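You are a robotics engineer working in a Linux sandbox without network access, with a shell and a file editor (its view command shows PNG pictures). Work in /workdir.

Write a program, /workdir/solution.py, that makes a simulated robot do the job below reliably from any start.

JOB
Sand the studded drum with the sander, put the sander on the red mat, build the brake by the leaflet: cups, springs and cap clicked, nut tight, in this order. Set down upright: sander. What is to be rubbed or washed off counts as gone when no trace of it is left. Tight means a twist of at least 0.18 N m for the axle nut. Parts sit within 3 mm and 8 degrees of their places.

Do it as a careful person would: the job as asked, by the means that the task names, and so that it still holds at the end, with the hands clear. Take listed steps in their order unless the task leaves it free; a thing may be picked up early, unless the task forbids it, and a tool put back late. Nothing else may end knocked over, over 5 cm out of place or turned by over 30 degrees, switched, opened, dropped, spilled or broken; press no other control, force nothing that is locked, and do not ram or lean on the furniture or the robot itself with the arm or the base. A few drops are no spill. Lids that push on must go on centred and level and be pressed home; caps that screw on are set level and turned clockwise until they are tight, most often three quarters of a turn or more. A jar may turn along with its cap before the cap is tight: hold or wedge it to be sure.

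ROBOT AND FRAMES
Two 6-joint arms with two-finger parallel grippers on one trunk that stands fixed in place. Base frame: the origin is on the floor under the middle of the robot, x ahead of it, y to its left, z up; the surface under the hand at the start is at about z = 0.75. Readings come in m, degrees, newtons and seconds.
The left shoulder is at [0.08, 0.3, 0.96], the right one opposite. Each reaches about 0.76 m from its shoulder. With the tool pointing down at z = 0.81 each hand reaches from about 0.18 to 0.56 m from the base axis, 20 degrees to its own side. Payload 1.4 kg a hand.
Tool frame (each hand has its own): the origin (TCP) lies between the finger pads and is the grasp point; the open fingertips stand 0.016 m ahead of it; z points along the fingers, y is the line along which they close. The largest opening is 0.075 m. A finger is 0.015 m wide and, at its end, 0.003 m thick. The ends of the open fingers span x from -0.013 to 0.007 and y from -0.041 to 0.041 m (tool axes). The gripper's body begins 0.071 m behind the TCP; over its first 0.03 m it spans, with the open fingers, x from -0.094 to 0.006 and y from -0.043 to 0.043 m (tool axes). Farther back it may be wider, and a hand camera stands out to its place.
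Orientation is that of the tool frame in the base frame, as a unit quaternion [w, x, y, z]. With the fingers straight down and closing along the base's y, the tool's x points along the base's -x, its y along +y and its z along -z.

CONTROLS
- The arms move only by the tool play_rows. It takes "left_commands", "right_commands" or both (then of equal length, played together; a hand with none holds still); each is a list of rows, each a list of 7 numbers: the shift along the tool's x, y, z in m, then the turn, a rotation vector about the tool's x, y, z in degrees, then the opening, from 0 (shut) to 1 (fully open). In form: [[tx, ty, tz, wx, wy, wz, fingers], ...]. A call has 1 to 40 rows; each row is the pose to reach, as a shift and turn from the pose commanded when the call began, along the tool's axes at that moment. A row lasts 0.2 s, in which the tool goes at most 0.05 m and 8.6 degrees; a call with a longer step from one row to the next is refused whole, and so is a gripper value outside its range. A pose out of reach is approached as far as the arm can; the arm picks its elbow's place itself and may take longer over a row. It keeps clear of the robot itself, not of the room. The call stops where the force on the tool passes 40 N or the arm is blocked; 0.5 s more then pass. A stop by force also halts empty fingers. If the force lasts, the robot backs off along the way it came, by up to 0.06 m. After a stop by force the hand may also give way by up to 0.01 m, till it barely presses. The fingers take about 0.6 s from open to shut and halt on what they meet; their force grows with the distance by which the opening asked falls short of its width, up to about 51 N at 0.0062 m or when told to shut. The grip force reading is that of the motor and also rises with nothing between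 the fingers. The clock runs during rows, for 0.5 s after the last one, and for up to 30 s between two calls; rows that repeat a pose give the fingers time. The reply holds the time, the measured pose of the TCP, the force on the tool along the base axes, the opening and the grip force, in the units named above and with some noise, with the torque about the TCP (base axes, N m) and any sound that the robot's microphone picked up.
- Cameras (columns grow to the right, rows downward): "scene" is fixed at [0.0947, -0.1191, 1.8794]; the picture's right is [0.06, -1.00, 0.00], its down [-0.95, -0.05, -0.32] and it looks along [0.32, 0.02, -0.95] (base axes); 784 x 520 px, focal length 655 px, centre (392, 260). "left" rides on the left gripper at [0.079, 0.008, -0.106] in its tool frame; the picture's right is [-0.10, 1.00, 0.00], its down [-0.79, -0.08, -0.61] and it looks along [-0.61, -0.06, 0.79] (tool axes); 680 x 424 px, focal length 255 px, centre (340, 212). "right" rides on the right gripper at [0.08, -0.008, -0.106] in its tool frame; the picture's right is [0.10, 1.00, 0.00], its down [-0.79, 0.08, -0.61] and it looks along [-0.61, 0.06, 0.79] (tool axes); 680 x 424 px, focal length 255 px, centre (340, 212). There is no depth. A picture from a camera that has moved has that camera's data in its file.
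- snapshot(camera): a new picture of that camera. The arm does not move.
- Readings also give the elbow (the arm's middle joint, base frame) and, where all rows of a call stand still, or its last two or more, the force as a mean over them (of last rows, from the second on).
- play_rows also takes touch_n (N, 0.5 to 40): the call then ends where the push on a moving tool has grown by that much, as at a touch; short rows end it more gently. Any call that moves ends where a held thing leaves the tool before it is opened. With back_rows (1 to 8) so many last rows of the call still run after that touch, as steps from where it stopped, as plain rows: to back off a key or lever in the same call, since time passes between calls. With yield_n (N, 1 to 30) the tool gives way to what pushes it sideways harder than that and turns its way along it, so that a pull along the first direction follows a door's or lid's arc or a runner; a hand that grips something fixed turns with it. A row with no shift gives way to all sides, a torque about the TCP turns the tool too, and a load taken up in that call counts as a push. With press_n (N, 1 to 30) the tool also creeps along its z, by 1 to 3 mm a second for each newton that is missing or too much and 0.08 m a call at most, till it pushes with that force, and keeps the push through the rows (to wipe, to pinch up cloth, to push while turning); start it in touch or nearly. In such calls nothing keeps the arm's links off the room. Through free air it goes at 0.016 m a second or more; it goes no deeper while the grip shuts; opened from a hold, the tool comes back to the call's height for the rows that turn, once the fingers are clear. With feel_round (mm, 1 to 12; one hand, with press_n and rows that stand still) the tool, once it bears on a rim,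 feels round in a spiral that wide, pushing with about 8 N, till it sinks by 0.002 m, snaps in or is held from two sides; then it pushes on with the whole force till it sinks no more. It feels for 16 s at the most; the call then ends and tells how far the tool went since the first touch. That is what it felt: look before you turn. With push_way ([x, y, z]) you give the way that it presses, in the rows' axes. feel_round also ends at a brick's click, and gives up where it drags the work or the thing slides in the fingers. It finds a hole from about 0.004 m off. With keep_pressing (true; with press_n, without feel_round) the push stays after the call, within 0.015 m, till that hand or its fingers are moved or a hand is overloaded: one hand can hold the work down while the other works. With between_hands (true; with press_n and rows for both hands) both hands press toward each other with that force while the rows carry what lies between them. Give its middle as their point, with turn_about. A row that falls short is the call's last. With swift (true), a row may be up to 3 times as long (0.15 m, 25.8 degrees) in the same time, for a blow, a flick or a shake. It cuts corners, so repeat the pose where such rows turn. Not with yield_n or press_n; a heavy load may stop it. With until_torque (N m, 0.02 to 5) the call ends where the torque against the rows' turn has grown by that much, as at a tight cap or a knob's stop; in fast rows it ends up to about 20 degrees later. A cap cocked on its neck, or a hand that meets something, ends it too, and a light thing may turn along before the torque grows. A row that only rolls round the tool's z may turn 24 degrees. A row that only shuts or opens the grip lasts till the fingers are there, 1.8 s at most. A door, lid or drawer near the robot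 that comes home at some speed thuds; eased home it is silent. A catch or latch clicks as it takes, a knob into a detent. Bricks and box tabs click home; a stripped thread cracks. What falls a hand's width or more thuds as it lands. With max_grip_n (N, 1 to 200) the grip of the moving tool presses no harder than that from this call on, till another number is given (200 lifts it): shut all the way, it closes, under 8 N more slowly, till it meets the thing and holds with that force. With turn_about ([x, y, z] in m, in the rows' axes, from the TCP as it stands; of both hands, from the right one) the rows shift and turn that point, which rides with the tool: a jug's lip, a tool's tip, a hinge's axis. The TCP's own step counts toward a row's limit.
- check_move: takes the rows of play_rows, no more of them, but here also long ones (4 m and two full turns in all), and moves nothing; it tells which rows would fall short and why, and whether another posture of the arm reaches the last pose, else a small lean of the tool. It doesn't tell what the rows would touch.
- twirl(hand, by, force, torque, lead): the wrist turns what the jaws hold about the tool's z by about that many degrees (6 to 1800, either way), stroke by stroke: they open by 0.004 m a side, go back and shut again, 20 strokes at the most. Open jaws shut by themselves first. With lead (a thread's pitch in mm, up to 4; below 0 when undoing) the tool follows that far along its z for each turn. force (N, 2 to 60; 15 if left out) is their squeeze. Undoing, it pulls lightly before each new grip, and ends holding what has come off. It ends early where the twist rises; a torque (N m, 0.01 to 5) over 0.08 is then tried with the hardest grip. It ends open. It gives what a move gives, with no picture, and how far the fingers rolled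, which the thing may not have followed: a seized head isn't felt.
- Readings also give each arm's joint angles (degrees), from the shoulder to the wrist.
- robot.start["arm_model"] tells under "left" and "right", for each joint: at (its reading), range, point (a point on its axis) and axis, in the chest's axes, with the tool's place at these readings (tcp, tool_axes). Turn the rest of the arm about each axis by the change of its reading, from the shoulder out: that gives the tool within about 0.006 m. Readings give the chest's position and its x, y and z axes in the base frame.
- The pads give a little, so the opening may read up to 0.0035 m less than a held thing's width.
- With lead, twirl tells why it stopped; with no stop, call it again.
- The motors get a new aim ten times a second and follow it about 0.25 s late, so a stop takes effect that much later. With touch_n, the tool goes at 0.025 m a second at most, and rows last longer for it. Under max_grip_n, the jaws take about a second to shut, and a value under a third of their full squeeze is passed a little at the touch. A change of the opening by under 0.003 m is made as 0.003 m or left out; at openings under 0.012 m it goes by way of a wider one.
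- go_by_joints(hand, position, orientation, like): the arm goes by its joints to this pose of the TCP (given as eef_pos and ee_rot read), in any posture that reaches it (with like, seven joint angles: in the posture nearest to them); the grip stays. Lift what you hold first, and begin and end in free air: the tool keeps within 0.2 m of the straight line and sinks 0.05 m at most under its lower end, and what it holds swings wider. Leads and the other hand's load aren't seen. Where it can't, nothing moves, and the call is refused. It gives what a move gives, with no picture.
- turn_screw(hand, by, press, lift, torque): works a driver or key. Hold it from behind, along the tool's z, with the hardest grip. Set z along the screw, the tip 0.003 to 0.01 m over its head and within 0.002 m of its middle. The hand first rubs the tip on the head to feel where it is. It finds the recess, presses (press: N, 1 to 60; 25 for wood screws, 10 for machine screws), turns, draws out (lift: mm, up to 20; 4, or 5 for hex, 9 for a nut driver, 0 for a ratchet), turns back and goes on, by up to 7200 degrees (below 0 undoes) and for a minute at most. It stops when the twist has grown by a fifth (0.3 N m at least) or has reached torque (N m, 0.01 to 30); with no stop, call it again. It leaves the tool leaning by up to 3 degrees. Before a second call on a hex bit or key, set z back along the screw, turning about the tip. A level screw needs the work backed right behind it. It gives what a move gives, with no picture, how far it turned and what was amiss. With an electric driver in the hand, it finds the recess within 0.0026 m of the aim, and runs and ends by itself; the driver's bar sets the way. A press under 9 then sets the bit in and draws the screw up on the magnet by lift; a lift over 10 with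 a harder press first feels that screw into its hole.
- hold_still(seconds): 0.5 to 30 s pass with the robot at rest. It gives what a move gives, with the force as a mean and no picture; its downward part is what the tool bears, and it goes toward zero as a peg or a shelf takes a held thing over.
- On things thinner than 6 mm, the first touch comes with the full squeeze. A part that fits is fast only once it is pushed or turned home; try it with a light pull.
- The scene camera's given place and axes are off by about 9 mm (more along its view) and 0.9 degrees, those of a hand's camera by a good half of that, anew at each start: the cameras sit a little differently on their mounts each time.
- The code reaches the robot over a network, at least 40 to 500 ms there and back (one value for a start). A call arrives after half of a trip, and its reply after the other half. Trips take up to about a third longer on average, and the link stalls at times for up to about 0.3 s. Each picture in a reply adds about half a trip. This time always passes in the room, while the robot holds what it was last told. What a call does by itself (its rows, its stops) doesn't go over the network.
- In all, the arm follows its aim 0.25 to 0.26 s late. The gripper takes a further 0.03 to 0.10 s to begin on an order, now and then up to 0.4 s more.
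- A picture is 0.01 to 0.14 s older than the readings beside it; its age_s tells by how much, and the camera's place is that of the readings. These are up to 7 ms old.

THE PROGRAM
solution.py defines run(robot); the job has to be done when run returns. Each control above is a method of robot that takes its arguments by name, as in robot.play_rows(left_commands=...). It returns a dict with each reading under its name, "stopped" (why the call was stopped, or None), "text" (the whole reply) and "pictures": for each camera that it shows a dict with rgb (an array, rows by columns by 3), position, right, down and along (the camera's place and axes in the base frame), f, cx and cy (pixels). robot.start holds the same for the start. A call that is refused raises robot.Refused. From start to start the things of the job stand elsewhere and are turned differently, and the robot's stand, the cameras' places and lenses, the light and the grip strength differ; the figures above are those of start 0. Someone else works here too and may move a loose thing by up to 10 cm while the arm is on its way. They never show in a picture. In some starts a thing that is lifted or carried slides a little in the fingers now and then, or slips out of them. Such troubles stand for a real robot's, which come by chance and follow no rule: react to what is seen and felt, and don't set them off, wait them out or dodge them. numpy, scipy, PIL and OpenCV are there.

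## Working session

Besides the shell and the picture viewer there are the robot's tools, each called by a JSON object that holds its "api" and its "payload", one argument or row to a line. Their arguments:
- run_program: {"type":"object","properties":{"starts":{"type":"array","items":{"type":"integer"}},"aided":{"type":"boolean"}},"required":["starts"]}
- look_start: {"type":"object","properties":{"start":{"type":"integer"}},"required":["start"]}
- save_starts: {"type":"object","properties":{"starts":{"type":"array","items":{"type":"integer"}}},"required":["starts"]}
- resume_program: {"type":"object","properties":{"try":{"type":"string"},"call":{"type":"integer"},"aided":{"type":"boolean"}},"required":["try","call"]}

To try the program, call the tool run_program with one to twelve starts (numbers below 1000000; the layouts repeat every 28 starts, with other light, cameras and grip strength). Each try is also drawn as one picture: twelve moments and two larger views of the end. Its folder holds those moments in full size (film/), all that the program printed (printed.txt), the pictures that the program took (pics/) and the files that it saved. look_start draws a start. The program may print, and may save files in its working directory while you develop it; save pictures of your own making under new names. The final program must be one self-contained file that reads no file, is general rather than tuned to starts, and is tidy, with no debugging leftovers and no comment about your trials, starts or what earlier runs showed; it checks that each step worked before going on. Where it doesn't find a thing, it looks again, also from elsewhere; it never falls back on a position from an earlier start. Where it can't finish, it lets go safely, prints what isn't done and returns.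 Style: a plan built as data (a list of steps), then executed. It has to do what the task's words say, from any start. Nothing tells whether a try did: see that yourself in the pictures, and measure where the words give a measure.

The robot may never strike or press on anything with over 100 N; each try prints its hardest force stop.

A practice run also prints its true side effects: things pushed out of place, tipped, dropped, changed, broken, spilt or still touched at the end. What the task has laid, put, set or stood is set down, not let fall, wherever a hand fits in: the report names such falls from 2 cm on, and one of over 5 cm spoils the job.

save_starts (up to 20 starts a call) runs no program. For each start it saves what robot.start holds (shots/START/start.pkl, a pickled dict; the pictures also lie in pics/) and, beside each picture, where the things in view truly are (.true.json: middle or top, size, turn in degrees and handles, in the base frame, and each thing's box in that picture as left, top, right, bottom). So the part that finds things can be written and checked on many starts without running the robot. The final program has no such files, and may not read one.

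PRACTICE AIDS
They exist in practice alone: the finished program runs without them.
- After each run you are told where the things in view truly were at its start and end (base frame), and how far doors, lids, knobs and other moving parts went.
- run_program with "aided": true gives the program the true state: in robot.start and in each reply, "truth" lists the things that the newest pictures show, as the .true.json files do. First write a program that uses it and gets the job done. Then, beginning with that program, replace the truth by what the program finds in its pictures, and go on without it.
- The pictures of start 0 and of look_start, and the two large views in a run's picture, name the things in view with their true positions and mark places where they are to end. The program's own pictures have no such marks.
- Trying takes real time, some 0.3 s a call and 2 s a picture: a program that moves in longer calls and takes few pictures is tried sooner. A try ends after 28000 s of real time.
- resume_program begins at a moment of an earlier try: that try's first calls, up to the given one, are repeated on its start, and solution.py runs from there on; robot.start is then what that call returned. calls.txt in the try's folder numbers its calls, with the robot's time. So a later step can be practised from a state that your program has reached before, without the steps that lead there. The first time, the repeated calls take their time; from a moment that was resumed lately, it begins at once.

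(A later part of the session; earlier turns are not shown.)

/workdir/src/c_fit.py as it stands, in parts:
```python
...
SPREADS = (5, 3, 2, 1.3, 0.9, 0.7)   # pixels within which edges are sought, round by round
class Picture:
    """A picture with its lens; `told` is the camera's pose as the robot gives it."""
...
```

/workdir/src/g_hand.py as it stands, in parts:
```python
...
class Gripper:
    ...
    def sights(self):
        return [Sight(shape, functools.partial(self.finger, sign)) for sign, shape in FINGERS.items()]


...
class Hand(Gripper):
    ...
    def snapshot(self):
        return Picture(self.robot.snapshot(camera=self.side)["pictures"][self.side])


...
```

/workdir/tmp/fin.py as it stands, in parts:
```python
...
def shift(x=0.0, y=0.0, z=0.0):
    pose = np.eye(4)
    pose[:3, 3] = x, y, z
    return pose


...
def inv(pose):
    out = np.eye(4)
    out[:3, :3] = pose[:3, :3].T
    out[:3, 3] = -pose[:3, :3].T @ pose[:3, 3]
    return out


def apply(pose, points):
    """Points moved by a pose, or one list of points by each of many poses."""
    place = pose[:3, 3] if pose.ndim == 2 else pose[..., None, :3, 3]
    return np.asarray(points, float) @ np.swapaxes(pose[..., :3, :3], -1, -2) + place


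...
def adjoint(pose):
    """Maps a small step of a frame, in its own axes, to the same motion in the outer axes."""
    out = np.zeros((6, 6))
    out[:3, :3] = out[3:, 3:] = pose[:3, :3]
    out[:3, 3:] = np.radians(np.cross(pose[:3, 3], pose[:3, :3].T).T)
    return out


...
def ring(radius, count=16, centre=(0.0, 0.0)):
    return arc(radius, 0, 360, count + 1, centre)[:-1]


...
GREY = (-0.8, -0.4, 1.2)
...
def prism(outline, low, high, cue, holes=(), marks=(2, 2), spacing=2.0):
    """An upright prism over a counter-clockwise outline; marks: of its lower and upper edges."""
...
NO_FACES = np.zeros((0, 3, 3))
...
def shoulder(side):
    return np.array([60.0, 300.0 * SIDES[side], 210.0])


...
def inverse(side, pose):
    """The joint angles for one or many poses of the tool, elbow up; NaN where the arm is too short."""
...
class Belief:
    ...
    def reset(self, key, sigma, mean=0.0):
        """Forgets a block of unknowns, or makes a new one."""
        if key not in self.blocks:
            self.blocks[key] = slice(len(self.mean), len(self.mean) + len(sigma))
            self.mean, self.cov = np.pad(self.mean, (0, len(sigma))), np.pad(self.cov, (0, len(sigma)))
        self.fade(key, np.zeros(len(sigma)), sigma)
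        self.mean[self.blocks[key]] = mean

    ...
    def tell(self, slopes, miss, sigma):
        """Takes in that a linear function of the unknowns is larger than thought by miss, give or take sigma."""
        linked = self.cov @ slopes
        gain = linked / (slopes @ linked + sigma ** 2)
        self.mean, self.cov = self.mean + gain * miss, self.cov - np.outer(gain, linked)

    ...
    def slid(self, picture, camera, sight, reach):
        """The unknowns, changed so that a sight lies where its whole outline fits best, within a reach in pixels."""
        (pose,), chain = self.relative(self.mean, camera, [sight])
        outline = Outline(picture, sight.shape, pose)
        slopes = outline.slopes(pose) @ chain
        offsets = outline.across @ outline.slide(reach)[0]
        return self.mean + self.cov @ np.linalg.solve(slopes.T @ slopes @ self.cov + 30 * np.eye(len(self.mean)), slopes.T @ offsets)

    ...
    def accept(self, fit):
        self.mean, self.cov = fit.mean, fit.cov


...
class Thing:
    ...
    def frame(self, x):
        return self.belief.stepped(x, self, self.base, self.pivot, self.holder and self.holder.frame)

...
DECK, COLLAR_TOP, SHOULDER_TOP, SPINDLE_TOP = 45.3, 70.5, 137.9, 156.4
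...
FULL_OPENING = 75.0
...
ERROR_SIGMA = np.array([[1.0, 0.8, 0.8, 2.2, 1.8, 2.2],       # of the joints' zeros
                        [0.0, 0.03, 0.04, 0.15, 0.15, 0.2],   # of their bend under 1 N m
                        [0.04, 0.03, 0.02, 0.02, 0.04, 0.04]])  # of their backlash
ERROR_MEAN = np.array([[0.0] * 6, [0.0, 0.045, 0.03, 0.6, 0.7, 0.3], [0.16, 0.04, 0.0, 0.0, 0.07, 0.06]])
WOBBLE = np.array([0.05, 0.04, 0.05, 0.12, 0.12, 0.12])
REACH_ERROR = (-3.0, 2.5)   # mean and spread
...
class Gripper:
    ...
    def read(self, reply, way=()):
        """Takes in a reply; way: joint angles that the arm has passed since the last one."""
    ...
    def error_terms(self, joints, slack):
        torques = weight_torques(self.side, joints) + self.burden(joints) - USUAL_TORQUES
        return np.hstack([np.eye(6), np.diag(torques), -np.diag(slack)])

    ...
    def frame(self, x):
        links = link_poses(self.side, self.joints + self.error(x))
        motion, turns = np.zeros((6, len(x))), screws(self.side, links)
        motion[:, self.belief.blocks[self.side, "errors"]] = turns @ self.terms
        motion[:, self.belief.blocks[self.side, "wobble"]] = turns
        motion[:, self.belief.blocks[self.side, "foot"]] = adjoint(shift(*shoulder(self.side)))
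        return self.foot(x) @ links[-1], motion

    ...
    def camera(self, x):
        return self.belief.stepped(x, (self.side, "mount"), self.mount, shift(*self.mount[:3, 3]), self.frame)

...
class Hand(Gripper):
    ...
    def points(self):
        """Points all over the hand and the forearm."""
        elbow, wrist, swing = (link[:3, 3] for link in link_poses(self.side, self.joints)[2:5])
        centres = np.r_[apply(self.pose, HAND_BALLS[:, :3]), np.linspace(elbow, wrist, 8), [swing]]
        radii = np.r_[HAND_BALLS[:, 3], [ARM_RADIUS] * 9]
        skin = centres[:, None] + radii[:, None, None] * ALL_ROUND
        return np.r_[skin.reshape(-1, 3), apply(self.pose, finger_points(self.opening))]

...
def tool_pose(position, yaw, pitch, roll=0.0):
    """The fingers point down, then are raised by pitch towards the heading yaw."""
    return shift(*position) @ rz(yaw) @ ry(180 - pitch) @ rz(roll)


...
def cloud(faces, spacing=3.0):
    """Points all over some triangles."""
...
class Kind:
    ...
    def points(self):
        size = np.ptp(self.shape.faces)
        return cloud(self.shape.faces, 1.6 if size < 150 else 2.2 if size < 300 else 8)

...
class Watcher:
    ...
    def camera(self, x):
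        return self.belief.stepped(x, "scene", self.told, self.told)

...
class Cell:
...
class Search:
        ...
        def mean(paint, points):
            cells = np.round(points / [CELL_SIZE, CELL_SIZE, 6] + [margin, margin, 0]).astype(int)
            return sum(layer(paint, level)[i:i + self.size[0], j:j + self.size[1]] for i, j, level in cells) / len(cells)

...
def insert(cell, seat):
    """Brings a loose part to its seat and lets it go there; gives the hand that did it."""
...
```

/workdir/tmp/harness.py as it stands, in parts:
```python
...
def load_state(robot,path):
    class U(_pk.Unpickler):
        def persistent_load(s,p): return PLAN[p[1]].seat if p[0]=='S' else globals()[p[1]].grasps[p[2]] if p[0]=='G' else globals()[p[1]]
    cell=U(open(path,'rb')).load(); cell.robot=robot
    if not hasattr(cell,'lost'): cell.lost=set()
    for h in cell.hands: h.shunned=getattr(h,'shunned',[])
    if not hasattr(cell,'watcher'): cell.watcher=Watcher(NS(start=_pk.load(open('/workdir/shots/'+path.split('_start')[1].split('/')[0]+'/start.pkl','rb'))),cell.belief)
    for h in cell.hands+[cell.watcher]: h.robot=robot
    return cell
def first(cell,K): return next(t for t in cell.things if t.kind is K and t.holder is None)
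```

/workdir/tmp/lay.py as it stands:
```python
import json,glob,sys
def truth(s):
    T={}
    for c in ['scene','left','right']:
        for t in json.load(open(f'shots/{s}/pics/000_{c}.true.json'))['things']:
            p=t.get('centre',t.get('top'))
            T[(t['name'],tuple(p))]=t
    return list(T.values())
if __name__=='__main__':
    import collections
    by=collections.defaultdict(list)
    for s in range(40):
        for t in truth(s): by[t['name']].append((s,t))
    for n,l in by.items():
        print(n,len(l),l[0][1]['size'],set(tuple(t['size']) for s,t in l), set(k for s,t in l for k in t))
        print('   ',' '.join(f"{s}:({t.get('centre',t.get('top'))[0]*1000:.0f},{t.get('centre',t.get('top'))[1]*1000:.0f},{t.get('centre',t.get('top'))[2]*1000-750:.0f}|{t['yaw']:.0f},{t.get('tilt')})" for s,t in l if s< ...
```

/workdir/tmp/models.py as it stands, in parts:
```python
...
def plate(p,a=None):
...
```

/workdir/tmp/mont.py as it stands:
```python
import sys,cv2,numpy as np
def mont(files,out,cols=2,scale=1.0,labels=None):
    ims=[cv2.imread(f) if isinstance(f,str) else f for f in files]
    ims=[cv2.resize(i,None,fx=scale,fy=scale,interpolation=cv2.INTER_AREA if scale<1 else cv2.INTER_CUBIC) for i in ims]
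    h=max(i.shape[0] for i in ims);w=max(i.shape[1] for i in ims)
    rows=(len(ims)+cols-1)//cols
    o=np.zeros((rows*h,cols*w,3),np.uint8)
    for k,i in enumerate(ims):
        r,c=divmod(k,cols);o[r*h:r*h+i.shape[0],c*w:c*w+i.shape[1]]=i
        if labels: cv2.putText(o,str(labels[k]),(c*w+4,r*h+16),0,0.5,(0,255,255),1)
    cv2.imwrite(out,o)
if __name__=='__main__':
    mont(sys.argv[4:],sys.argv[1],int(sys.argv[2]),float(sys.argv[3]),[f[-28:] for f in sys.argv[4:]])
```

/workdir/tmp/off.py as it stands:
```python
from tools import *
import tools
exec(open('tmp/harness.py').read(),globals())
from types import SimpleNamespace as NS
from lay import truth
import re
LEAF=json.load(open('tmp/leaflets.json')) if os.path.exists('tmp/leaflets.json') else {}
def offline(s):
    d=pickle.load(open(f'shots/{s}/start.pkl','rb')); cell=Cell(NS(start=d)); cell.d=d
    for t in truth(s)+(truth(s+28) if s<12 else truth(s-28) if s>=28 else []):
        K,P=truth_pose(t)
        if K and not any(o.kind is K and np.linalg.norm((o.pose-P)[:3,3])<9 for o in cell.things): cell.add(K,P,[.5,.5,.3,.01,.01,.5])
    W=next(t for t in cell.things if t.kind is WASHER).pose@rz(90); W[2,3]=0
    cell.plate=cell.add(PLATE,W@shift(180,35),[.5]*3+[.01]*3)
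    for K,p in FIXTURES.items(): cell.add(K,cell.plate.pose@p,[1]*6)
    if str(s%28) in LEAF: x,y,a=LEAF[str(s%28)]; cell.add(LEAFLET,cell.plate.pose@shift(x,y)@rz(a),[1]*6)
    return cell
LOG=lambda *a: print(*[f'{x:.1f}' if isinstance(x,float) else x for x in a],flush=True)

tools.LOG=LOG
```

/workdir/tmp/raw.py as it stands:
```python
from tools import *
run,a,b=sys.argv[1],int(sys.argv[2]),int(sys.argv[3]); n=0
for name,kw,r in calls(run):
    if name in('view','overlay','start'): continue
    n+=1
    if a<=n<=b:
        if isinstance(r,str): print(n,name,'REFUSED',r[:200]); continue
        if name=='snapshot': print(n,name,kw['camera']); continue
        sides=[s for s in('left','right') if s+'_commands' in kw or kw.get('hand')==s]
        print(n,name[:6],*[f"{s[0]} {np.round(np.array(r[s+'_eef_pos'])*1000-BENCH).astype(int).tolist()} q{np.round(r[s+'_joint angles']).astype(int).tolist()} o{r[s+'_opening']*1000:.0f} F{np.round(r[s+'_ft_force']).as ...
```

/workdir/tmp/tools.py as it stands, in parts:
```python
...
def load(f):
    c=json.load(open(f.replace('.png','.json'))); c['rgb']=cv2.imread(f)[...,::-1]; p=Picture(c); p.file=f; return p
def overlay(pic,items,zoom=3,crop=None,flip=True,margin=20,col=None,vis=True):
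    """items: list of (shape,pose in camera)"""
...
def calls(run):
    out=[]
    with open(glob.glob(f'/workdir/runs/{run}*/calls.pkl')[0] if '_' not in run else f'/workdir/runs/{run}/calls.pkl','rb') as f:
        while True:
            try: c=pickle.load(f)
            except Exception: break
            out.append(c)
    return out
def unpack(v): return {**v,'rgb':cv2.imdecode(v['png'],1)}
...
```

View /workdir/tmp/m1.png

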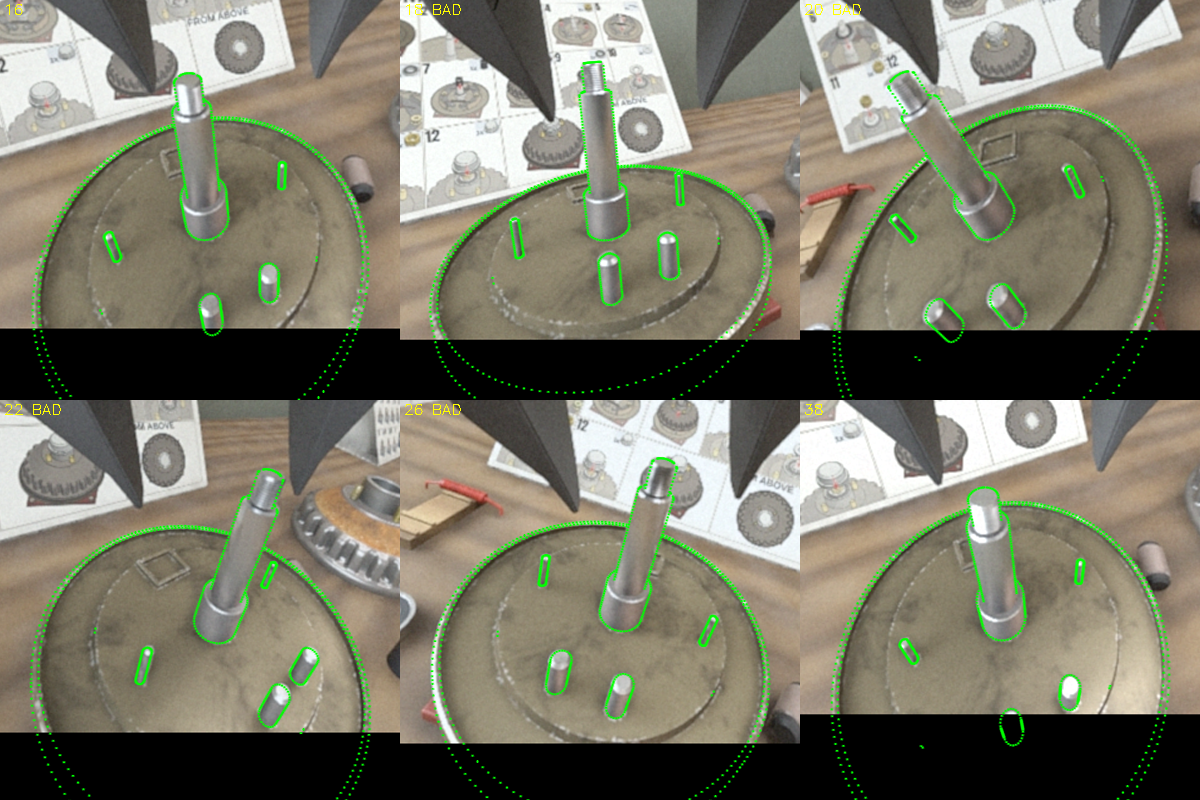

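```bash
cd /workdir && cat > tmp/t11.py <<'E'
from tools import *
from types import SimpleNamespace as NS
import sys
ims=[]
C=calls('068_start46'); st=dict(C[0][2]); st['pictures']={k:unpack(v) for k,v in st['pictures'].items()}
for k,v in st['pictures'].items(): v['rgb']=v['rgb']
cell=Cell(NS(start=st))
snaps=[r for n,kw,r in C[:12] if n=='snapshot']
for h in cell.hands:
    p=Picture(unpack([r for r in snaps if h.side in r['pictures']][0]['pictures'][h.side]))
    B=cell.belief
    for x in (B.mean,None):
        if x is None:
            fit=B.fit(p,h.camera,h.sights,h.body,0,(8,*SPREADS)); x=fit.mean; print(h.side,fit.scores,fit.surprise,x[B.blocks[h.side,'mount']])
        eye=inv(h.camera(x)[0]); ims.append(overlay(p,[(s.shape,eye@s.frame(x)[0]) for s in h.sights],1,crop=[100,120,580,424]))
mont(ims,'tmp/m1.png',2)
E
OMP_NUM_THREADS=1 python tmp/t11.py; cat src/c_fit.py
```

```text
left [np.float64(0.6913161426111673), np.float64(0.1549565808995143)] 2.9084051247958596 [-1.65  1.47  9.74 -0.03  0.24 -0.02]
right [np.float64(0.8034136535967108), np.float64(0.83085654223671)] 0.8053644213407467 [-1.52 -1.8   0.13  0.05 -0.    0.01]

# ---------------------------------------------------------------------------------------------
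# Pictures, and the matching of shapes to the edges in them.
# ---------------------------------------------------------------------------------------------

NO_FACES = np.zeros((0, 3, 3))
SPREADS = (5, 3, 2, 1.3, 0.9, 0.7)   # pixels within which edges are sought, round by round


class Picture:
    """A picture with its lens; `told` is the camera's pose as the robot gives it."""

    def __init__(self, data):
        self.rgb = np.ascontiguousarray(data["rgb"])
        self.smooth = cv2.GaussianBlur(self.rgb.astype(np.float32), (0, 0), 0.6)
        self.focal, self.centre = data["f"], np.array([data["cx"] - 0.5, data["cy"] - 0.5])
        self.size = np.array(self.rgb.shape[1::-1])
        self.told = np.eye(4)
        self.told[:3, :3] = Rotation.from_matrix(np.c_[data["right"], data["down"], data["along"]]).as_matrix()
        self.told[:3, 3] = np.array(data["position"]) * 1000 - BENCH
        self.blind = np.zeros(self.rgb.shape[:2], np.uint8)

    def project(self, points):
        """Pixels of points that are given in the camera's frame."""
        return points[..., :2] / np.maximum(points[..., 2:], 1.0) * self.focal + self.centre

    def rays(self, pixels):
        flat = (np.asarray(pixels, float) - self.centre) / self.focal
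        return np.concatenate([flat, np.ones_like(flat[..., :1])], -1)

    def open_at(self, pixels, margin=3):
        inside = (pixels > margin).all(-1) & (pixels < self.size - 1 - margin).all(-1)
        column, row = np.moveaxis(np.clip(np.round(pixels), 0, self.size - 1).astype(int), -1, 0)
        return inside & (self.blind[row, column] == 0)

    def shows(self, points):
        return (points[..., 2] > 20) & self.open_at(self.project(points))

    def sample(self, pixels, image=None):
        grid = np.asarray(pixels, np.float32)
        return cv2.remap(self.smooth if image is None else image, grid[..., 0], grid[..., 1],
                         cv2.INTER_LINEAR, borderMode=cv2.BORDER_REPLICATE)


def hidden(points, faces, slack=2.0):
    """Which points lie behind one of the triangles; all in the camera's frame."""
    out = np.zeros(len(points), bool)
    if not len(points):
        return out
    spots = points[:, :2] / np.maximum(points[:, 2:], 1)
    corners = (faces[..., :2] / np.maximum(faces[..., 2:], 1)).transpose(1, 0, 2)
    faces = faces[((np.minimum.reduce(corners) < spots.max(0)) & (np.maximum.reduce(corners) > spots.min(0))).all(1)]
    normal = np.cross(faces[:, 1] - faces[:, 0], faces[:, 2] - faces[:, 0])
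    offset = np.einsum("ij,ij->i", normal, faces[:, 0])
    front = offset < -1e-6
    faces, normal, offset = faces[front], normal[front], offset[front]
    rays = unit(points).astype(np.float32)
    walls = unit(np.cross(faces, np.roll(faces, -1, 1))).astype(np.float32)
    i, j = np.nonzero((rays @ walls[:, 0].T <= 1e-7) & (rays @ walls[:, 1].T <= 1e-7) & (rays @ walls[:, 2].T <= 1e-7))
    depth = offset[j] / np.minimum(np.einsum("ij,ij->i", rays[i], normal[j]), -1e-9)
    out[i[depth < np.linalg.norm(points[i], axis=1) - slack]] = True
    return out


class Outline:
    """The edge samples of a shape that a picture shows. pose: the shape in the camera's frame."""

    def __init__(self, picture, shape, pose, others=NO_FACES):
        index = shape.edges(inv(pose)[:3, 3])
        index = index[picture.shows(apply(pose, shape.points[index]))]
        index = index[~hidden(apply(pose, shape.points[index]), apply(pose, shape.faces), 2.5)]
        points = apply(pose, shape.points[index])
        pixels = picture.project(points)
        along = picture.project(points + 0.1 * shape.tangents[index] @ pose[:3, :3].T) - pixels
        keep = np.linalg.norm(along, axis=1) * points[:, 2] > 0.02 * picture.focal
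        along = unit(along)
        across = along[:, ::-1] * [1, -1]
        beside = picture.rays(pixels + np.multiply.outer([-1.5, 1.5], across)) * points[:, 2:]
        keep &= ~hidden(beside.reshape(-1, 3), others).reshape(2, -1).any(0)
        self.picture, self.index = picture, index[keep]
        self.points, self.pixels = shape.points[self.index], pixels[keep]
        self.along, self.across = along[keep], across[keep]
        rays, normals = picture.rays(self.pixels), shape.normals[self.index]
        bright = shape.marks[self.index] == 3
        self.crease = (np.einsum("nkj,nj->nk", normals, rays @ pose[:3, :3]) < 0).all(1) & ~bright
        away = normals.sum(1) * np.where(bright[:, None], [1, 1, 0], 1) @ pose[:3, :3].T
        plane = np.cross(rays, np.c_[self.along, np.zeros(len(rays))])
        outward = np.sign(np.einsum("ij,ij->i", plane, away) * np.einsum("ij,ij->i", plane[:, :2], self.across))
        cues = shape.cues[self.index]
        self.cues = np.where(bright[:, None], PALE + cues / 2, cues) * outward[:, None]
        self.swell = outward * ~self.crease

    def contrast(self, change):
        """How much each change of colour across a sample looks like that sample's edge."""
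        signed = np.maximum(np.einsum("nsc,nc->ns", change, self.cues), 0)
        plain = np.abs(change.mean(2))
        tint = np.linalg.norm(change - change.mean(2, keepdims=True), axis=2)
        return np.where(self.crease[:, None], 0.35 * plain + 0.7 * tint, signed + 0.1 * plain)

    def search(self, reach):
        """Finds the picture's edges within reach across each sample."""
        steps = np.arange(-reach - 1.0, reach + 1.01, 0.5)
        self.offsets = self.strengths = np.zeros((0, 1))
        if len(self.index):
            line = self.pixels[:, None] + steps[:, None] * self.across[:, None]
            profile = sum(self.picture.sample(line + k * self.along[:, None]) for k in (-1.2, 0, 1.2)) / 3
            slope = self.contrast((profile[:, :-2] - profile[:, 2:]) * 120 / (profile.mean((1, 2), keepdims=True) + 20))
            before, peak, after = slope[:, :-2], slope[:, 1:-1], slope[:, 2:]
            crest = (peak > before) & (peak >= after) & (peak > 2)
            self.offsets = steps[2:-2] + 0.25 * (before - after) / np.minimum(before - 2 * peak + after, -1e-6) * crest
            self.strengths = crest * peak / (peak + 8) * 2 * peak / (slope.max(1, keepdims=True) + peak + 1e-6)
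        return self

    def gaps(self, pose, points=None):
        moved = self.picture.project(apply(pose, self.points if points is None else points))
        return np.einsum("ij,ij->i", moved - self.pixels, self.across)

    def targets(self, gaps, spread):
        """For each sample the offset that it is drawn to, and how much it counts."""
        belief = self.strengths * np.exp(-0.5 * ((self.offsets - gaps[:, None]) / spread) ** 2)
        total = belief.sum(1)
        return (belief * self.offsets).sum(1) / (total + 1e-12), total / (total + 0.15)

    def slopes(self, pose):
        """The change of each gap with a small step of the shape in its own frame, and with blur."""
        seen = apply(pose, self.points)
        pull = np.c_[self.across, -np.einsum("ij,ij->i", self.across, seen[:, :2]) / seen[:, 2]]
        pull = pull * self.picture.focal / seen[:, 2:] @ pose[:3, :3]
        return np.c_[pull, np.radians(np.cross(self.points, pull)), self.swell]

    def slide(self, reach, stride=2.0):
        """The shift in pixels at which the whole outline fits best, and how well."""
        if not len(self.index):
            return np.zeros(2), 0.0
        steps = np.arange(-reach, reach + 0.1, stride)
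        shifts = np.stack(np.meshgrid(steps, steps), -1).reshape(-1, 2)
        image = cv2.GaussianBlur(self.picture.smooth, (0, 0), stride * 0.5)
        at = self.pixels[:, None] + shifts
        inner, outer = (self.picture.sample(at + k * stride * self.across[:, None], image) for k in (-1, 1))
        slope = self.contrast((inner - outer) * 120 / ((inner + outer).mean(2, keepdims=True) / 2 + 20))
        scores = np.where(self.picture.open_at(at), slope / (slope + 15), 0.15).mean(0)
        return shifts[scores.argmax()], float(scores.max())
```

View /workdir/tmp/m1.png

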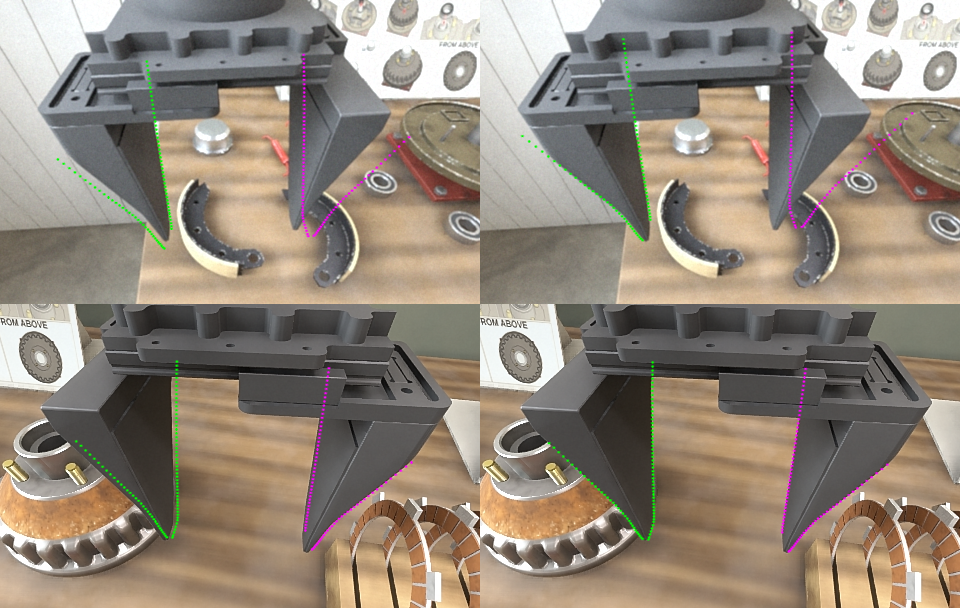

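```bash
cd /workdir && python tmp/raw.py 068_start46 53 53 | cut -c1-400; tmp/e <<'E'
sub('e_belief','''    def fit(self, picture, camera, sights, hiders=NO_FACES, reach=0, spreads=SPREADS):
        """The belief as it would be after laying the sights on the picture."""
        x = self.slid(picture, camera, sights[0], reach) if reach else self.mean.copy()''','''    def fit(self, picture, camera, sights, hiders=NO_FACES, reach=0, spreads=SPREADS, lead=0.0):
        """The belief as it would be after laying the sights on the picture; the search begins a lead from the mean."""
        x = self.slid(picture, camera, sights[0], reach) if reach else self.mean + lead''')
sub('q_survey','''def find_plate(cell):''','''def find_fingers(cell, hand):
    """The fingers in a hand's picture show where its camera sits."""
    belief, picture = cell.belief, hand.snapshot()
    ways = np.eye(len(belief.mean))[belief.blocks[hand.side, "mount"]][:3]
    fits = [belief.fit(picture, hand.camera, hand.sights, hand.body, 0, (8, *SPREADS), step @ ways)
            for step in itertools.product((-8, 0, 8), (-8, 0, 8), (-12, 0, 12))]
    belief.accept(max(fits, key=lambda fit: sum(fit.scores) - fit.surprise / 30))


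def find_plate(cell):''')
sub('q_survey','''        cell.belief.accept(cell.belief.fit(hand.snapshot(), hand.camera, hand.sights, hand.body, 0, (8, *SPREADS)))
''','''        hand.forget()
        find_fingers(cell, hand)
''')
E
grep -n "class Gripper" -A32 src/g_hand.py
```

```text
53 play_r l [488, 205, 178] q[16, 21, 0, 93, 37, 100, 0] o74 F[-3, 11, 2]  
33:class Gripper:
34-    """Where a hand, its fingers and its camera truly are, given the readings."""
35-
36-    def __init__(self, belief, side, start):
37-        self.belief, self.side = belief, side
38-        self.mount = inv(read_pose(start, side)) @ Picture(start["pictures"][side]).told
39-        self.slack = np.zeros(6)
40-        belief.reset((side, "errors"), ERROR_SIGMA.ravel(), ERROR_MEAN.ravel())
41-        belief.reset((side, "wobble"), WOBBLE)
42-        belief.reset((side, "foot"), [4.0, 3.0, 2.0, 0.3, 0.5, 0.0])
43-        belief.reset((side, "mount"), [4.5, 3.5, 4.5, 0.3, 0.3, 0.3])
44-        belief.reset((side, "jaws"), [0.2])
45-        self.opening = FULL_OPENING
46-        self.weight, self.bears = 0.0, np.zeros(3)   # of the load, and where on the tool it hangs
47-        self.push = np.zeros(3)                      # the force that the tool is to put on what it touches
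48-        self.anchor()
49-        self.joints = np.delete(start[f"{side}_joint angles"], 2)
50-        self.read(start)
51-
52-    def anchor(self):
53-        """Pictures do not tell how far out things are, all together; the readings are good along the arm's reach."""
54-        usual = tool_pose([*shoulder(self.side)[:2] + [480, 0], 80], 0, 35)
55-        self.joints = inverse(self.side, usual)
56-        self.terms = self.error_terms(self.joints, self.slack)
57-        pose, motion = self.frame(self.belief.mean)
58-        self.belief.tell((adjoint(shift(*-pose[:3, 3])) @ motion)[0], usual[0, 3] - pose[0, 3] + REACH_ERROR[0], REACH_ERROR[1])
59-
60-    def read(self, reply, way=()):
61-        """Takes in a reply; way: joint angles that the arm has passed since the last one."""
62-        joints = inverse(self.side, read_pose(reply, self.side))
63-        told = np.delete(reply[f"{self.side}_joint angles"], 2)
64-        if not np.abs(joints - told).max() < 0.5:
65-            joints = told
```

```bash
cd /workdir && cat src/h_room.py
```

```text
# ---------------------------------------------------------------------------------------------
# Room: what stands in the arms' way, and ways round it.
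# ---------------------------------------------------------------------------------------------


def cloud(faces, spacing=3.0):
    """Points all over some triangles."""
    counts = np.ceil(np.linalg.norm(faces - np.roll(faces, 1, 1), axis=2).max(1) / spacing + 1e-6).astype(int)
    points = []
    for n in np.unique(counts):
        shares = np.array([(i, j, n - i - j) for i in range(n + 1) for j in range(n + 1 - i)]) / n
        points.append((shares @ faces[counts == n]).reshape(-1, 3))
    points = np.concatenate(points)
    return points[np.unique(np.round(points / spacing * 1.2).astype(int), axis=0, return_index=True)[1]]


FINGER_CLOUDS = {s: np.r_[cloud(shape.faces[shape.faces[..., 2].min(1) > -4], 2.2), cloud(shape.faces, 7)]
                 for s, shape in FINGERS.items()}
FINGER_CORNERS = np.unique(FINGERS[1].faces.reshape(-1, 3), axis=0)
HAND_BALLS = np.array([(x, y, -86, 15) for x in np.linspace(-81, -7, 6) for y in np.linspace(-30, 30, 5)]
                      + [(x, y, -62, 9) for x in np.linspace(-72, -3, 6) for y in (-25, 25)]
                      + [(-44, y, z, 38) for y, z in ((-12, -115), (12, -115), (0, -140), (0, -166))]
                      + [(x, 0, -114, 14) for x in (10, 30, 50)] + [(84, y, -112, 24) for y in (-8, 8)], float)
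ALL_ROUND = unit(cloud(prism(box(-1, 1, -1, 1), -1, 1, GREY).faces, 0.6))
ARM_RADIUS, WAY_MARGIN = 42.0, 18.0
PLATFORM = np.array([168.0, 132.0])   # x of the front edge and z of the top of the robot's own stand


def finger_points(opening):
    return np.concatenate([points + [0, s * opening / 2, 0] for s, points in FINGER_CLOUDS.items()])


def finger_height(poses, opening):
    """How high the fingers' lowest point is over the bench."""
    up = poses[..., 2, :3].copy()
    up[..., 1] = -np.abs(up[..., 1])
    return (up @ FINGER_CORNERS.T).min(-1) + up[..., 1] * opening / 2 + poses[..., 2, 3]


def way_back(pose):
    """The way back from a pose of the tool: as upright as the jaws allow."""
    closing = pose[..., :3, 1]
    return unit(UP - closing * closing[..., 2:])


def backed(pose, distance):
    moved = pose.copy()
    moved[..., :3, 3] += way_back(pose) * distance
    return moved


def strain(joints):
    """The cost of a posture: near the arm's full stretch, near a joint's end, or far twisted."""
    room = np.minimum(joints - JOINT_RANGE[0], JOINT_RANGE[1] - joints)
    ends = (np.clip(1 - room / [20, 20, 35, 20, 20, 15], 0, 1) ** 2).sum(-1) * 3
    return np.nan_to_num(ends + np.abs(joints[..., 4] - 90) / 90 + np.abs(joints[..., 5]) / 150, nan=np.inf, posinf=np.inf)


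class Room:
    """The obstacles for one hand, as points; load: points of what it holds, in the tool's frame."""

    def __init__(self, hand, points, load=np.zeros((0, 3))):
        self.side, self.load, self.shunned = hand.side, load, hand.shunned
        self.unfoot, self.error = inv(hand.foot(hand.belief.mean)), hand.error(hand.belief.mean)
        self.tree = cKDTree(points, balanced_tree=False, compact_nodes=True)

    def gap(self, points, radii=0.0, far=20.0):
        bound = far + np.max(radii)
        distances = self.tree.query(points, eps=0.05, distance_upper_bound=bound)[0]
        return (distances.clip(0, bound) - radii).min(-1, initial=far)

    def joints(self, poses):
        """The joint angles for poses; NaN where the arm cannot take them or the hand meets the robot or the bench."""
        joints = inverse(self.side, self.unfoot @ poses)
        both = np.stack([joints, joints - self.error])
        fits = np.asarray(((both > JOINT_RANGE[0] + 2) & (both < JOINT_RANGE[1] - 2)).all((0, -1)))
        centres, radii = apply(poses[fits], HAND_BALLS[:, :3]), HAND_BALLS[:, 3]
        stand = np.linalg.norm(np.maximum(centres[..., ::2] - PLATFORM, 0), axis=-1)
        foot = np.linalg.norm(np.maximum(centres - shoulder(self.side), [-np.inf, -np.inf, 0]), axis=-1) - 108
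        fits[fits] = (np.minimum.reduce([stand, foot, centres[..., 2] + 8]) - radii).min(-1) > 3
        return np.where(fits[..., None], joints, np.nan)

    def arm_gap(self, poses, joints):
        elbow, wrist, swing = (link[..., :3, 3] for link in link_poses(self.side, joints)[2:5])
        centres = np.concatenate([np.linspace(elbow, wrist, 8), np.linspace(wrist, swing, 3)[1:]])
        return np.minimum(self.gap(np.moveaxis(centres, 0, -2), ARM_RADIUS),
                          self.gap(apply(poses, HAND_BALLS[:, :3]), HAND_BALLS[:, 3]))

    def free(self, poses, opening):
        """The least free space round the arm, the fingers and the load, for each of some poses."""
        joints = self.joints(poses)
        points = apply(poses, np.r_[finger_points(opening)[::3], self.load])
        gaps = np.minimum.reduce([self.arm_gap(poses, np.nan_to_num(joints)), self.gap(points), points[..., 2].min(-1)])
        return np.where(np.isnan(joints).any(-1), -100.0, gaps)

    def bounds(self, poses, opening, rise=0.0):
        """What speaks against the tool's being at poses, and some way above them, as far as the arm and the bench go."""
        height = finger_height(poses, opening)
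        costs, open_ones = np.full(height.shape, np.inf), (height > -0.6) & (poses[..., 2, 2] < -0.1)
        costs[open_ones] = strain(self.joints(poses[open_ones])) + np.clip(1 - height[open_ones] / 1.5, 0, None) / 2
        open_ones = costs < np.inf
        costs[open_ones] += np.where(np.isnan(self.joints(backed(poses[open_ones], 25))).any(-1), np.inf, 0)
        if rise:
            costs[open_ones] = np.maximum(costs[open_ones], strain(self.joints(shift(z=rise) @ poses[open_ones])))
        return costs

    def crowding(self, pose, opening):
        """What speaks against a pose, and the way to it, for the things around."""
        arm = self.arm_gap(pose, self.joints(pose))
        if arm < 3:
            return np.inf
        fingers = self.gap(apply(np.stack([pose, backed(pose, 10)]), finger_points(opening)), far=6).min()
        likeness = sum(np.exp(-np.square(pose_step(inv(other) @ pose) / [30, 30, 30, 15, 15, 15]).sum()) for other in self.shunned)
        return np.inf if fingers < 1.4 else 2 * max(1 - arm / 15, 0) + 2 * max(1 - fingers / 5, 0) + 2 * likeness

    def raised(self, pose, height, opening=None):
        """The pose at no less than a height, moved aside as far as the arm and, given an opening, the room need."""
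        asides = np.r_[[[0, 0]], *(ring(radius, 8) for radius in (15, 35, 60, 100, 140))]
        outward = rz(heading(pose[:3, 3] - shoulder(self.side)))
        poses = np.repeat(pose[None], len(asides), 0)
        poses[:, :3, 3] += apply(outward, np.c_[asides, np.full(len(asides), max(height - pose[2, 3], 0))])
        costs = np.linalg.norm(asides, axis=1) + np.where(np.isnan(self.joints(poses)).any(1), np.inf, 0)
        near = np.argsort(costs, kind="stable")[:17]
        if opening is not None and costs[near[0]] < np.inf:
            costs[near] -= 4 * self.free(poses[near], opening)
        return poses[near[costs[near].argmin()]] if costs[near[0]] < np.inf else pose

    def clear_of(self, pose, distance):
        """The pose drawn back from a grasp by a distance, or by as much of it as the arm can."""
        poses = np.array([backed(pose, share * distance) for share in (1, 0.85, 0.7, 0.5, 0.3, 0)])
        return poses[np.isnan(self.joints(poses)).any(1).argmin()]

    def stretch(self, first, second):
        """Poses between two, evenly spread in the joints."""
        ends = inverse(self.side, self.unfoot @ np.stack([first, second]))
        if np.isnan(ends).any():
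            return second[None]
        count = int(max(row_count(first, second, 20), np.abs(ends[1] - ends[0]).max() / 5)) + 1
        return inv(self.unfoot) @ forward(self.side, np.linspace(*ends, count + 1)[1:])

    def way(self, start, goal, opening):
        """Poses that lead to a goal, as low as the room allows; None if there is no way."""
        ends = np.stack([start, goal])
        spaces = self.free(ends, opening)
        if spaces[1] < -5:
            return None
        best, least = None, -15.0
        for height in [None, *np.arange(ends[:, 2, 3].min() + 25, 380, 25)]:
            stops = [start, goal] if height is None else [start, *(self.raised(end, height, opening) for end in ends), goal]
            poses = np.concatenate([self.stretch(*pair) for pair in itertools.pairwise(stops)])
            distances = np.linalg.norm(poses[:, None, :3, 3] - ends[:, :3, 3], axis=2)
            needed = np.where(spaces > -100, spaces - 3 + 0.25 * distances, np.where(distances < 30, -100, WAY_MARGIN))
            gaps = self.free(poses, opening)
            spare = (gaps - needed.min(1).clip(None, WAY_MARGIN)).min()
            if spare >= 0:
                return poses
            if spare > least + 1 and gaps.min() > min(spaces.min() - 2, 3):
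                best, least = poses, spare
        LOG("NARROW", least, spaces)
        return best
```

```bash
cd /workdir && tmp/e <<'E'
cut('g_hand','        self.slack = np.zeros(6)\n        belief.reset((side, "errors")','    def read(self, reply, way=()):','''        self.joints, self.slack = np.delete(start[f"{side}_joint angles"], 2), np.zeros(6)
        self.opening = FULL_OPENING
        self.weight, self.bears = 0.0, np.zeros(3)   # of the load, and where on the tool it hangs
        self.push = np.zeros(3)                      # the force that the tool is to put on what it touches
        self.forget()
        self.read(start)

    def forget(self):
        """Begins with what holds for any such arm. Pictures do not tell how far out things are, all together; its reach does."""
        belief, side, joints = self.belief, self.side, self.joints
        belief.reset((side, "errors"), ERROR_SIGMA.ravel(), ERROR_MEAN.ravel())
        belief.reset((side, "wobble"), WOBBLE)
        belief.reset((side, "foot"), [4.0, 3.0, 2.0, 0.3, 0.5, 0.0])
        belief.reset((side, "mount"), [4.5, 3.5, 5.0, 0.3, 0.3, 0.3])
        belief.reset((side, "jaws"), [0.2])
        usual = tool_pose([*shoulder(side)[:2] + [480, 0], 80], 0, 35)
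        self.joints = inverse(side, usual)
        self.terms = self.error_terms(self.joints, np.zeros(6))
        pose, motion = self.frame(belief.mean)
        belief.tell((adjoint(shift(*-pose[:3, 3])) @ motion)[0], usual[0, 3] - pose[0, 3] + REACH_ERROR[0], REACH_ERROR[1])
        self.joints, self.terms, self.measured = joints, self.error_terms(joints, self.slack), False

''')
sub('j_cell','''LOOSE_IN_HAND = ''','''ROUND_SPINDLE = cloud(prism(ring(25), DECK, SPINDLE_TOP + 20, GREY).faces, 6)   # kept clear of till a hand is measured
LOOSE_IN_HAND = ''')
sub('j_cell','''        held = hand.held
        load''','''        if self.plate and not hand.measured:
            points.append(apply(self.plate.pose, ROUND_SPINDLE))
        held = hand.held
        load''')
sub('q_survey','''        if good == 5:
            return
''','''        if good == 5:
            hand.measured = True
            return
''')
E
sed -i 's/for h in cell.hands: h.shunned=getattr(h,.shunned.,\[\])/for h in cell.hands: h.shunned=getattr(h,"shunned",[]); h.measured=True/' tmp/harness.py
sed -i 's/^    return cell$/    for h in cell.hands: h.measured=True\n    return cell/' tmp/off.py
cat > tmp/t11.py <<'E'
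from tools import *
from types import SimpleNamespace as NS
import sys
def test(st,name):
    cell=Cell(NS(start=st)); B=cell.belief; o=[]
    for h in cell.hands:
        p=Picture(st['pictures'][h.side]); h.snapshot=lambda p=p:p
        old=B.fit(p,h.camera,h.sights,h.body,0,(8,*SPREADS)); t=time.time()
        find_fingers(cell,h); f=B.fit(p,h.camera,h.sights,h.body,0,(1,)); m=B.mean[B.blocks[h.side,'mount']][:3]; M.append(h.mount[:3,:3].T@m)
        if min(f.scores)<.6 or np.abs(old.mean[B.blocks[h.side,'mount']][:3]-m).max()>1.5 or np.abs(m).max()>9: print(name,h.side,np.round(old.scores,2),np.round(f.scores,2),m.round(1),round(time.time()-t,1))
M=[]
for s in range(int(sys.argv[1]),40,2): test(pickle.load(open(f'shots/{s}/start.pkl','rb')),s)
for r in sorted(glob.glob('runs/068*'))[int(sys.argv[1])::2]:
    with open(r+'/calls.pkl','rb') as f: st=dict(pickle.load(f)[2])
    st['pictures']={k:unpack(v) for k,v in st['pictures'].items()}; test(st,r)
print(np.mean(M,0),np.std(M,0))
E
(OMP_NUM_THREADS=1 python tmp/t11.py 0 &  OMP_NUM_THREADS=1 python tmp/t11.py 1; wait)
```

```text
15 left [0.8  0.82] [0.81 0.83] [9.9 1.5 2.3] 0.9
23 right [0.79 0.82] [0.8  0.83] [ 4.5 -3.   9.1] 0.9
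33 left [0.79 0.81] [0.81 0.82] [11.9  1.  -9.6] 0.9
37 right [0.82 0.81] [0.83 0.82] [ 9.1 -5.3 -7.1] 0.9
runs/068_start46 left [0.78 0.1 ] [0.82 0.69] [ 12.2  -3.7 -10.6] 0.9
runs/068_start49 left [0.83 0.8 ] [0.83 0.8 ] [  3.5   6.4 -10.5] 0.9
runs/068_start49 right [0.78 0.83] [0.8  0.83] [-3.  -2.4  9.5] 0.9
[-0.06 -0.83 -1.05] [2.89 3.39 5.9 ]
22 right [0.73 0.75] [0.75 0.78] [-10.8  -2.4  -0.2] 0.9
38 left [0.83 0.82] [0.84 0.83] [12.2 -2.3 -9.4] 0.9
38 right [0.82 0.83] [0.83 0.84] [9.5 0.4 1.4] 0.9
[ 0.47 -0.06  0.86] [3.13 3.53 5.16]
```

```bash
cd /workdir && tmp/lg 068_44 128 153 "" 150; grep -h "   T" runs/068_start44/log.txt | tail -3 | cut -c1-200; python - <<'E'
import sys; sys.path.insert(0,'tmp')
from tools import *
C=[c for c in calls('068_start44') if c[0] not in('overlay','view')]; last=None
for n,(name,kw,r) in enumerate(C):
    if isinstance(r,dict):
        for t in r.get('truth') or []:
            if t['name']=='wheel cylinder':
                c=t['centre']
                if c!=last: print(n,name,c,t['yaw'],np.round(r.get('left_eef_pos',[0]),3),r.get('clock'))
                last=c
E
```

```text
[128] moved r 2 0.5 3.0
[129] look r drum:0.55/274 f0.75 s2.3 
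[129] tint [-99,-99,-3,13,17,14,5,-99] [0,0,36,36,36,36,15,0]
[129] saved before 2 129
[129] STEP 2 put the sander on the red mat t 209.8 cpu 44.9
[129] route sander 0.5 1 r1@[535 -263 136]:0.0 r1@[361 -271 5]:0.5
[130] moved r 16 0.9 1.8
[131] look r red mat:0.80/116 f0.78 s1.8 
[132] moved r 2 0.3 3.8
[133] look r sander:0.70/158 f0.67 s0.8 
[137] down [-3.2 -0.5 -0.4] [-3.3 -2.6 12.4]
[141] look r sander:0.72/158 f0.73 s1.6 
[141] saved before 3 141
[141] STEP 3 set the cylinder in its pocket t 209.8 cpu 45.5
[141] choose 4.7 left 123.9
[142] moved r 18 0.7 2.7
[143] moved l 29 1.6 2.8
[144] look l cylinder:0.38/167 f0.77 s8.7 BAD
[144] look l cylinder:0.38/156 f0.77 s6.0 BAD
[144] FAILED set the cylinder in its pocket the cylinder is not where it should be fit:2948 insert:2910 fetch:1748 tug:1683 close_on:1651 look:1646
[147] moved l 8 0.4 1.7
[148] look l plate:0.00/0 f0.80 s0.6 
[149] moved l 8 0.8 2.2
[150] look l plate:0.61/82 f0.80 s2.0 
[151] moved l 24 0.5 2.2
[152] look s plate:0.69/801 f0.69 s0.4 
[152] again 0 cylinder False 1.79 [876.8 361.1 13.7]
[152] choose inf left 119.8
[152] FAILED set the cylinder in its pocket the cylinder is out of reach fit:2948 insert:2910 fetch:1748 tug:1682 best_hold:1540
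[153] moved l 25 0.4 5.1
[220]    T
[222]    T
[224]    T
0 start [0.79, 0.369, 0.763] 2.0 [0.4  0.3  0.89] 0.0
143 play_rows [0.853, 0.359, 0.764] 1.0 [0.76 0.35 0.82] 484.2
144 snapshot [0.874, 0.356, 0.764] 0.0 [0] None
```

```bash
cd /workdir && tmp/e <<'E'
sub('g_hand','[4.5, 3.5, 5.0, 0.3, 0.3, 0.3]','[3.2, 3.2, 5.5, 0.3, 0.3, 0.3]')
sub('g_hand','self.mount, shift(*self.mount[:3, 3]), self.frame)','self.mount, self.mount, self.frame)')
sub('q_survey','itertools.product((-8, 0, 8), (-8, 0, 8), (-12, 0, 12))','itertools.product((-6, 0, 6), (-6, 0, 6), (-12, 0, 12))')
E
tmp/lg 068_48 470 630 "carry|slide|stud|\] y |FAILED|look" 165 | awk '!/slide/ || NR%5==0' | cut -c1-165 | awk 'NR<14 || NR%2==0' | head -48
```

```text
[470] look l plate:0.60/192 spacer:0.64/136 f0.81 s1.7 
[473] look l plate:0.61/163 spacer:0.64/138 f0.82 s2.2 
[484] look l plate:0.55/254 spacer:0.54/99 f0.82 s2.5 
[488] look l plate:0.55/154 spacer:0.55/124 f0.80 s2.3 
[488] carry plan 6.3 [-125 -170 -0.3] 32.6 [16 12] 30
[491] look r nut:0.65/114 f0.68 s1.2 
[493] look r nut:0.65/114 f0.70 s1.6 
[498] look r nut:0.57/98 f0.76 s1.9 
[500] look r nut:0.54/98 f0.78 s1.6 
[506] look r nut:0.62/114 f0.69 s2.0 
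[509] look r drum:0.62/459 f0.82 s2.0 
[511] look r drum:0.57/417 f0.82 s2.2 
[516] slide 5.2 [-88.9 109.3 0 0 0 21.1] [4.7 -5.9 -6.4] T[481,-338,48]/94/0
[521] slide 5.2 [-38.2 101.3 0 0 0 1.9] [7.9 -5.1 -0.9] T[457,-315,48]/108/0
[531] slide 6.0 [-9.6 31.1 0 0 0 0.7] [7.1 -5.9 -2.3] T[398,-268,48]/112/0
[539] carry plan 4.9 [-118.4 -171.4 -0.1] 23.6 [16 4] 30
[545] look l drum:0.50/336 f0.82 s2.9 
[556] look r drum:0.55/342 f0.27 s3.6 
[564] stud [-1.5 0 0.6 -0 -0.4 0 ] 9.3
[566] look r drum:0.45/189 f0.48 s2.1 
[569] y [-117 -170.9 0 0.2 -0.6 22.9] [-116.7 -170.4 -0.2 0.7 -1 22.9] (5,[-1,3,-4],73) (5,[0,-1,-2],140) T[378,-251,48]/113/0
[573] y [-117 -170.9 0 0.2 -0.6 22.9] [-115.4 -169.5 -0 1.1 -1.3 22.7] (11,[-1,1,-13],73) (11,[1,-2,-11],140) T[378,-251,48]/113/0
[579] y [-117.6 -171.4 24.7 -0.1 -0 23.3] [-121.6 -173.2 17.7 -0.3 0.8 22.3] (12.3,[0,-1,-13],73) (12.3,[0,-2,-14],137) T[373,-253,65]/113/2
[584] y [-118.3 -172.6 41.4 -0.2 -0 23 ] [-113.3 -171.8 39.5 -0.3 -1.5 22.4] (12.6,[2,-2,-13],70) (12.6,[1,-1,-14],137) T[380,-252,87]/112/1
[588] y [-118.3 -172.6 84.9 -0.2 -0 23 ] [-116.3 -172.8 80.5 -0.7 -0.3 22.3] (12.7,[0,1,-14],64) (12.7,[0,-1,-14],130) T[378,-252,128]/111/1
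[592] y [-118.3 -172.6 128.5 -0.2 -0 23 ] [-115.5 -172.1 125.5 -0.4 -0.3 22.1] (12.9,[0,1,-13],56) (12.9,[0,0,-16],123) T[379,-252,173]/111/1
[597] y [-118.3 -172.6 172.1 -0.2 -0 23 ] [-116.4 -171.4 169 0.4 -0.3 22.4] (13,[-4,5,-14],42) (13,[-3,1,-12],113) T[378,-252,217]/111/1
[601] y [-90.5 -133.3 169.8 0.3 -0.2 24.1] [-84.4 -136.6 171.5 -0.3 -0.7 21.1] (13,[5,-5,-10],47) (13,[-4,1,-13],113) T[410,-217,219]/110/1
[605] y [-64.7 -95.2 170.5 0.2 -0.1 25.8] [-63.4 -94.6 173 -0.6 0 19.6] (12.9,[5,-3,-10],54) (13,[-1,-2,-12],110) T[432,-174,220]/108/1
[609] y [-38.8 -57.1 171.3 0.1 -0.1 27.5] [-38.5 -57.9 172.4 -0.9 0.2 20.5] (12.9,[4,-1,-11],56) (12.9,[-6,-2,-15],105) T[457,-137,219]/109/2
[613] y [-12.9 -19 172 0 -0 29.2] [-14.7 -11.8 176.1 3.8 -1.5 21.9] (12.9,[4,-1,-10],54) (12.8,[-4,-1,-14],98) T[480,-98,220]/110/1
[622] FAILED lower the drum over the shoes the left arm is too short fit_drum:2975 run:1926 withdraw:2324 rise:2312 step:2219 joints_for:883
[629] look r drum:0.17/230 f0.77 s2.9 BAD
```

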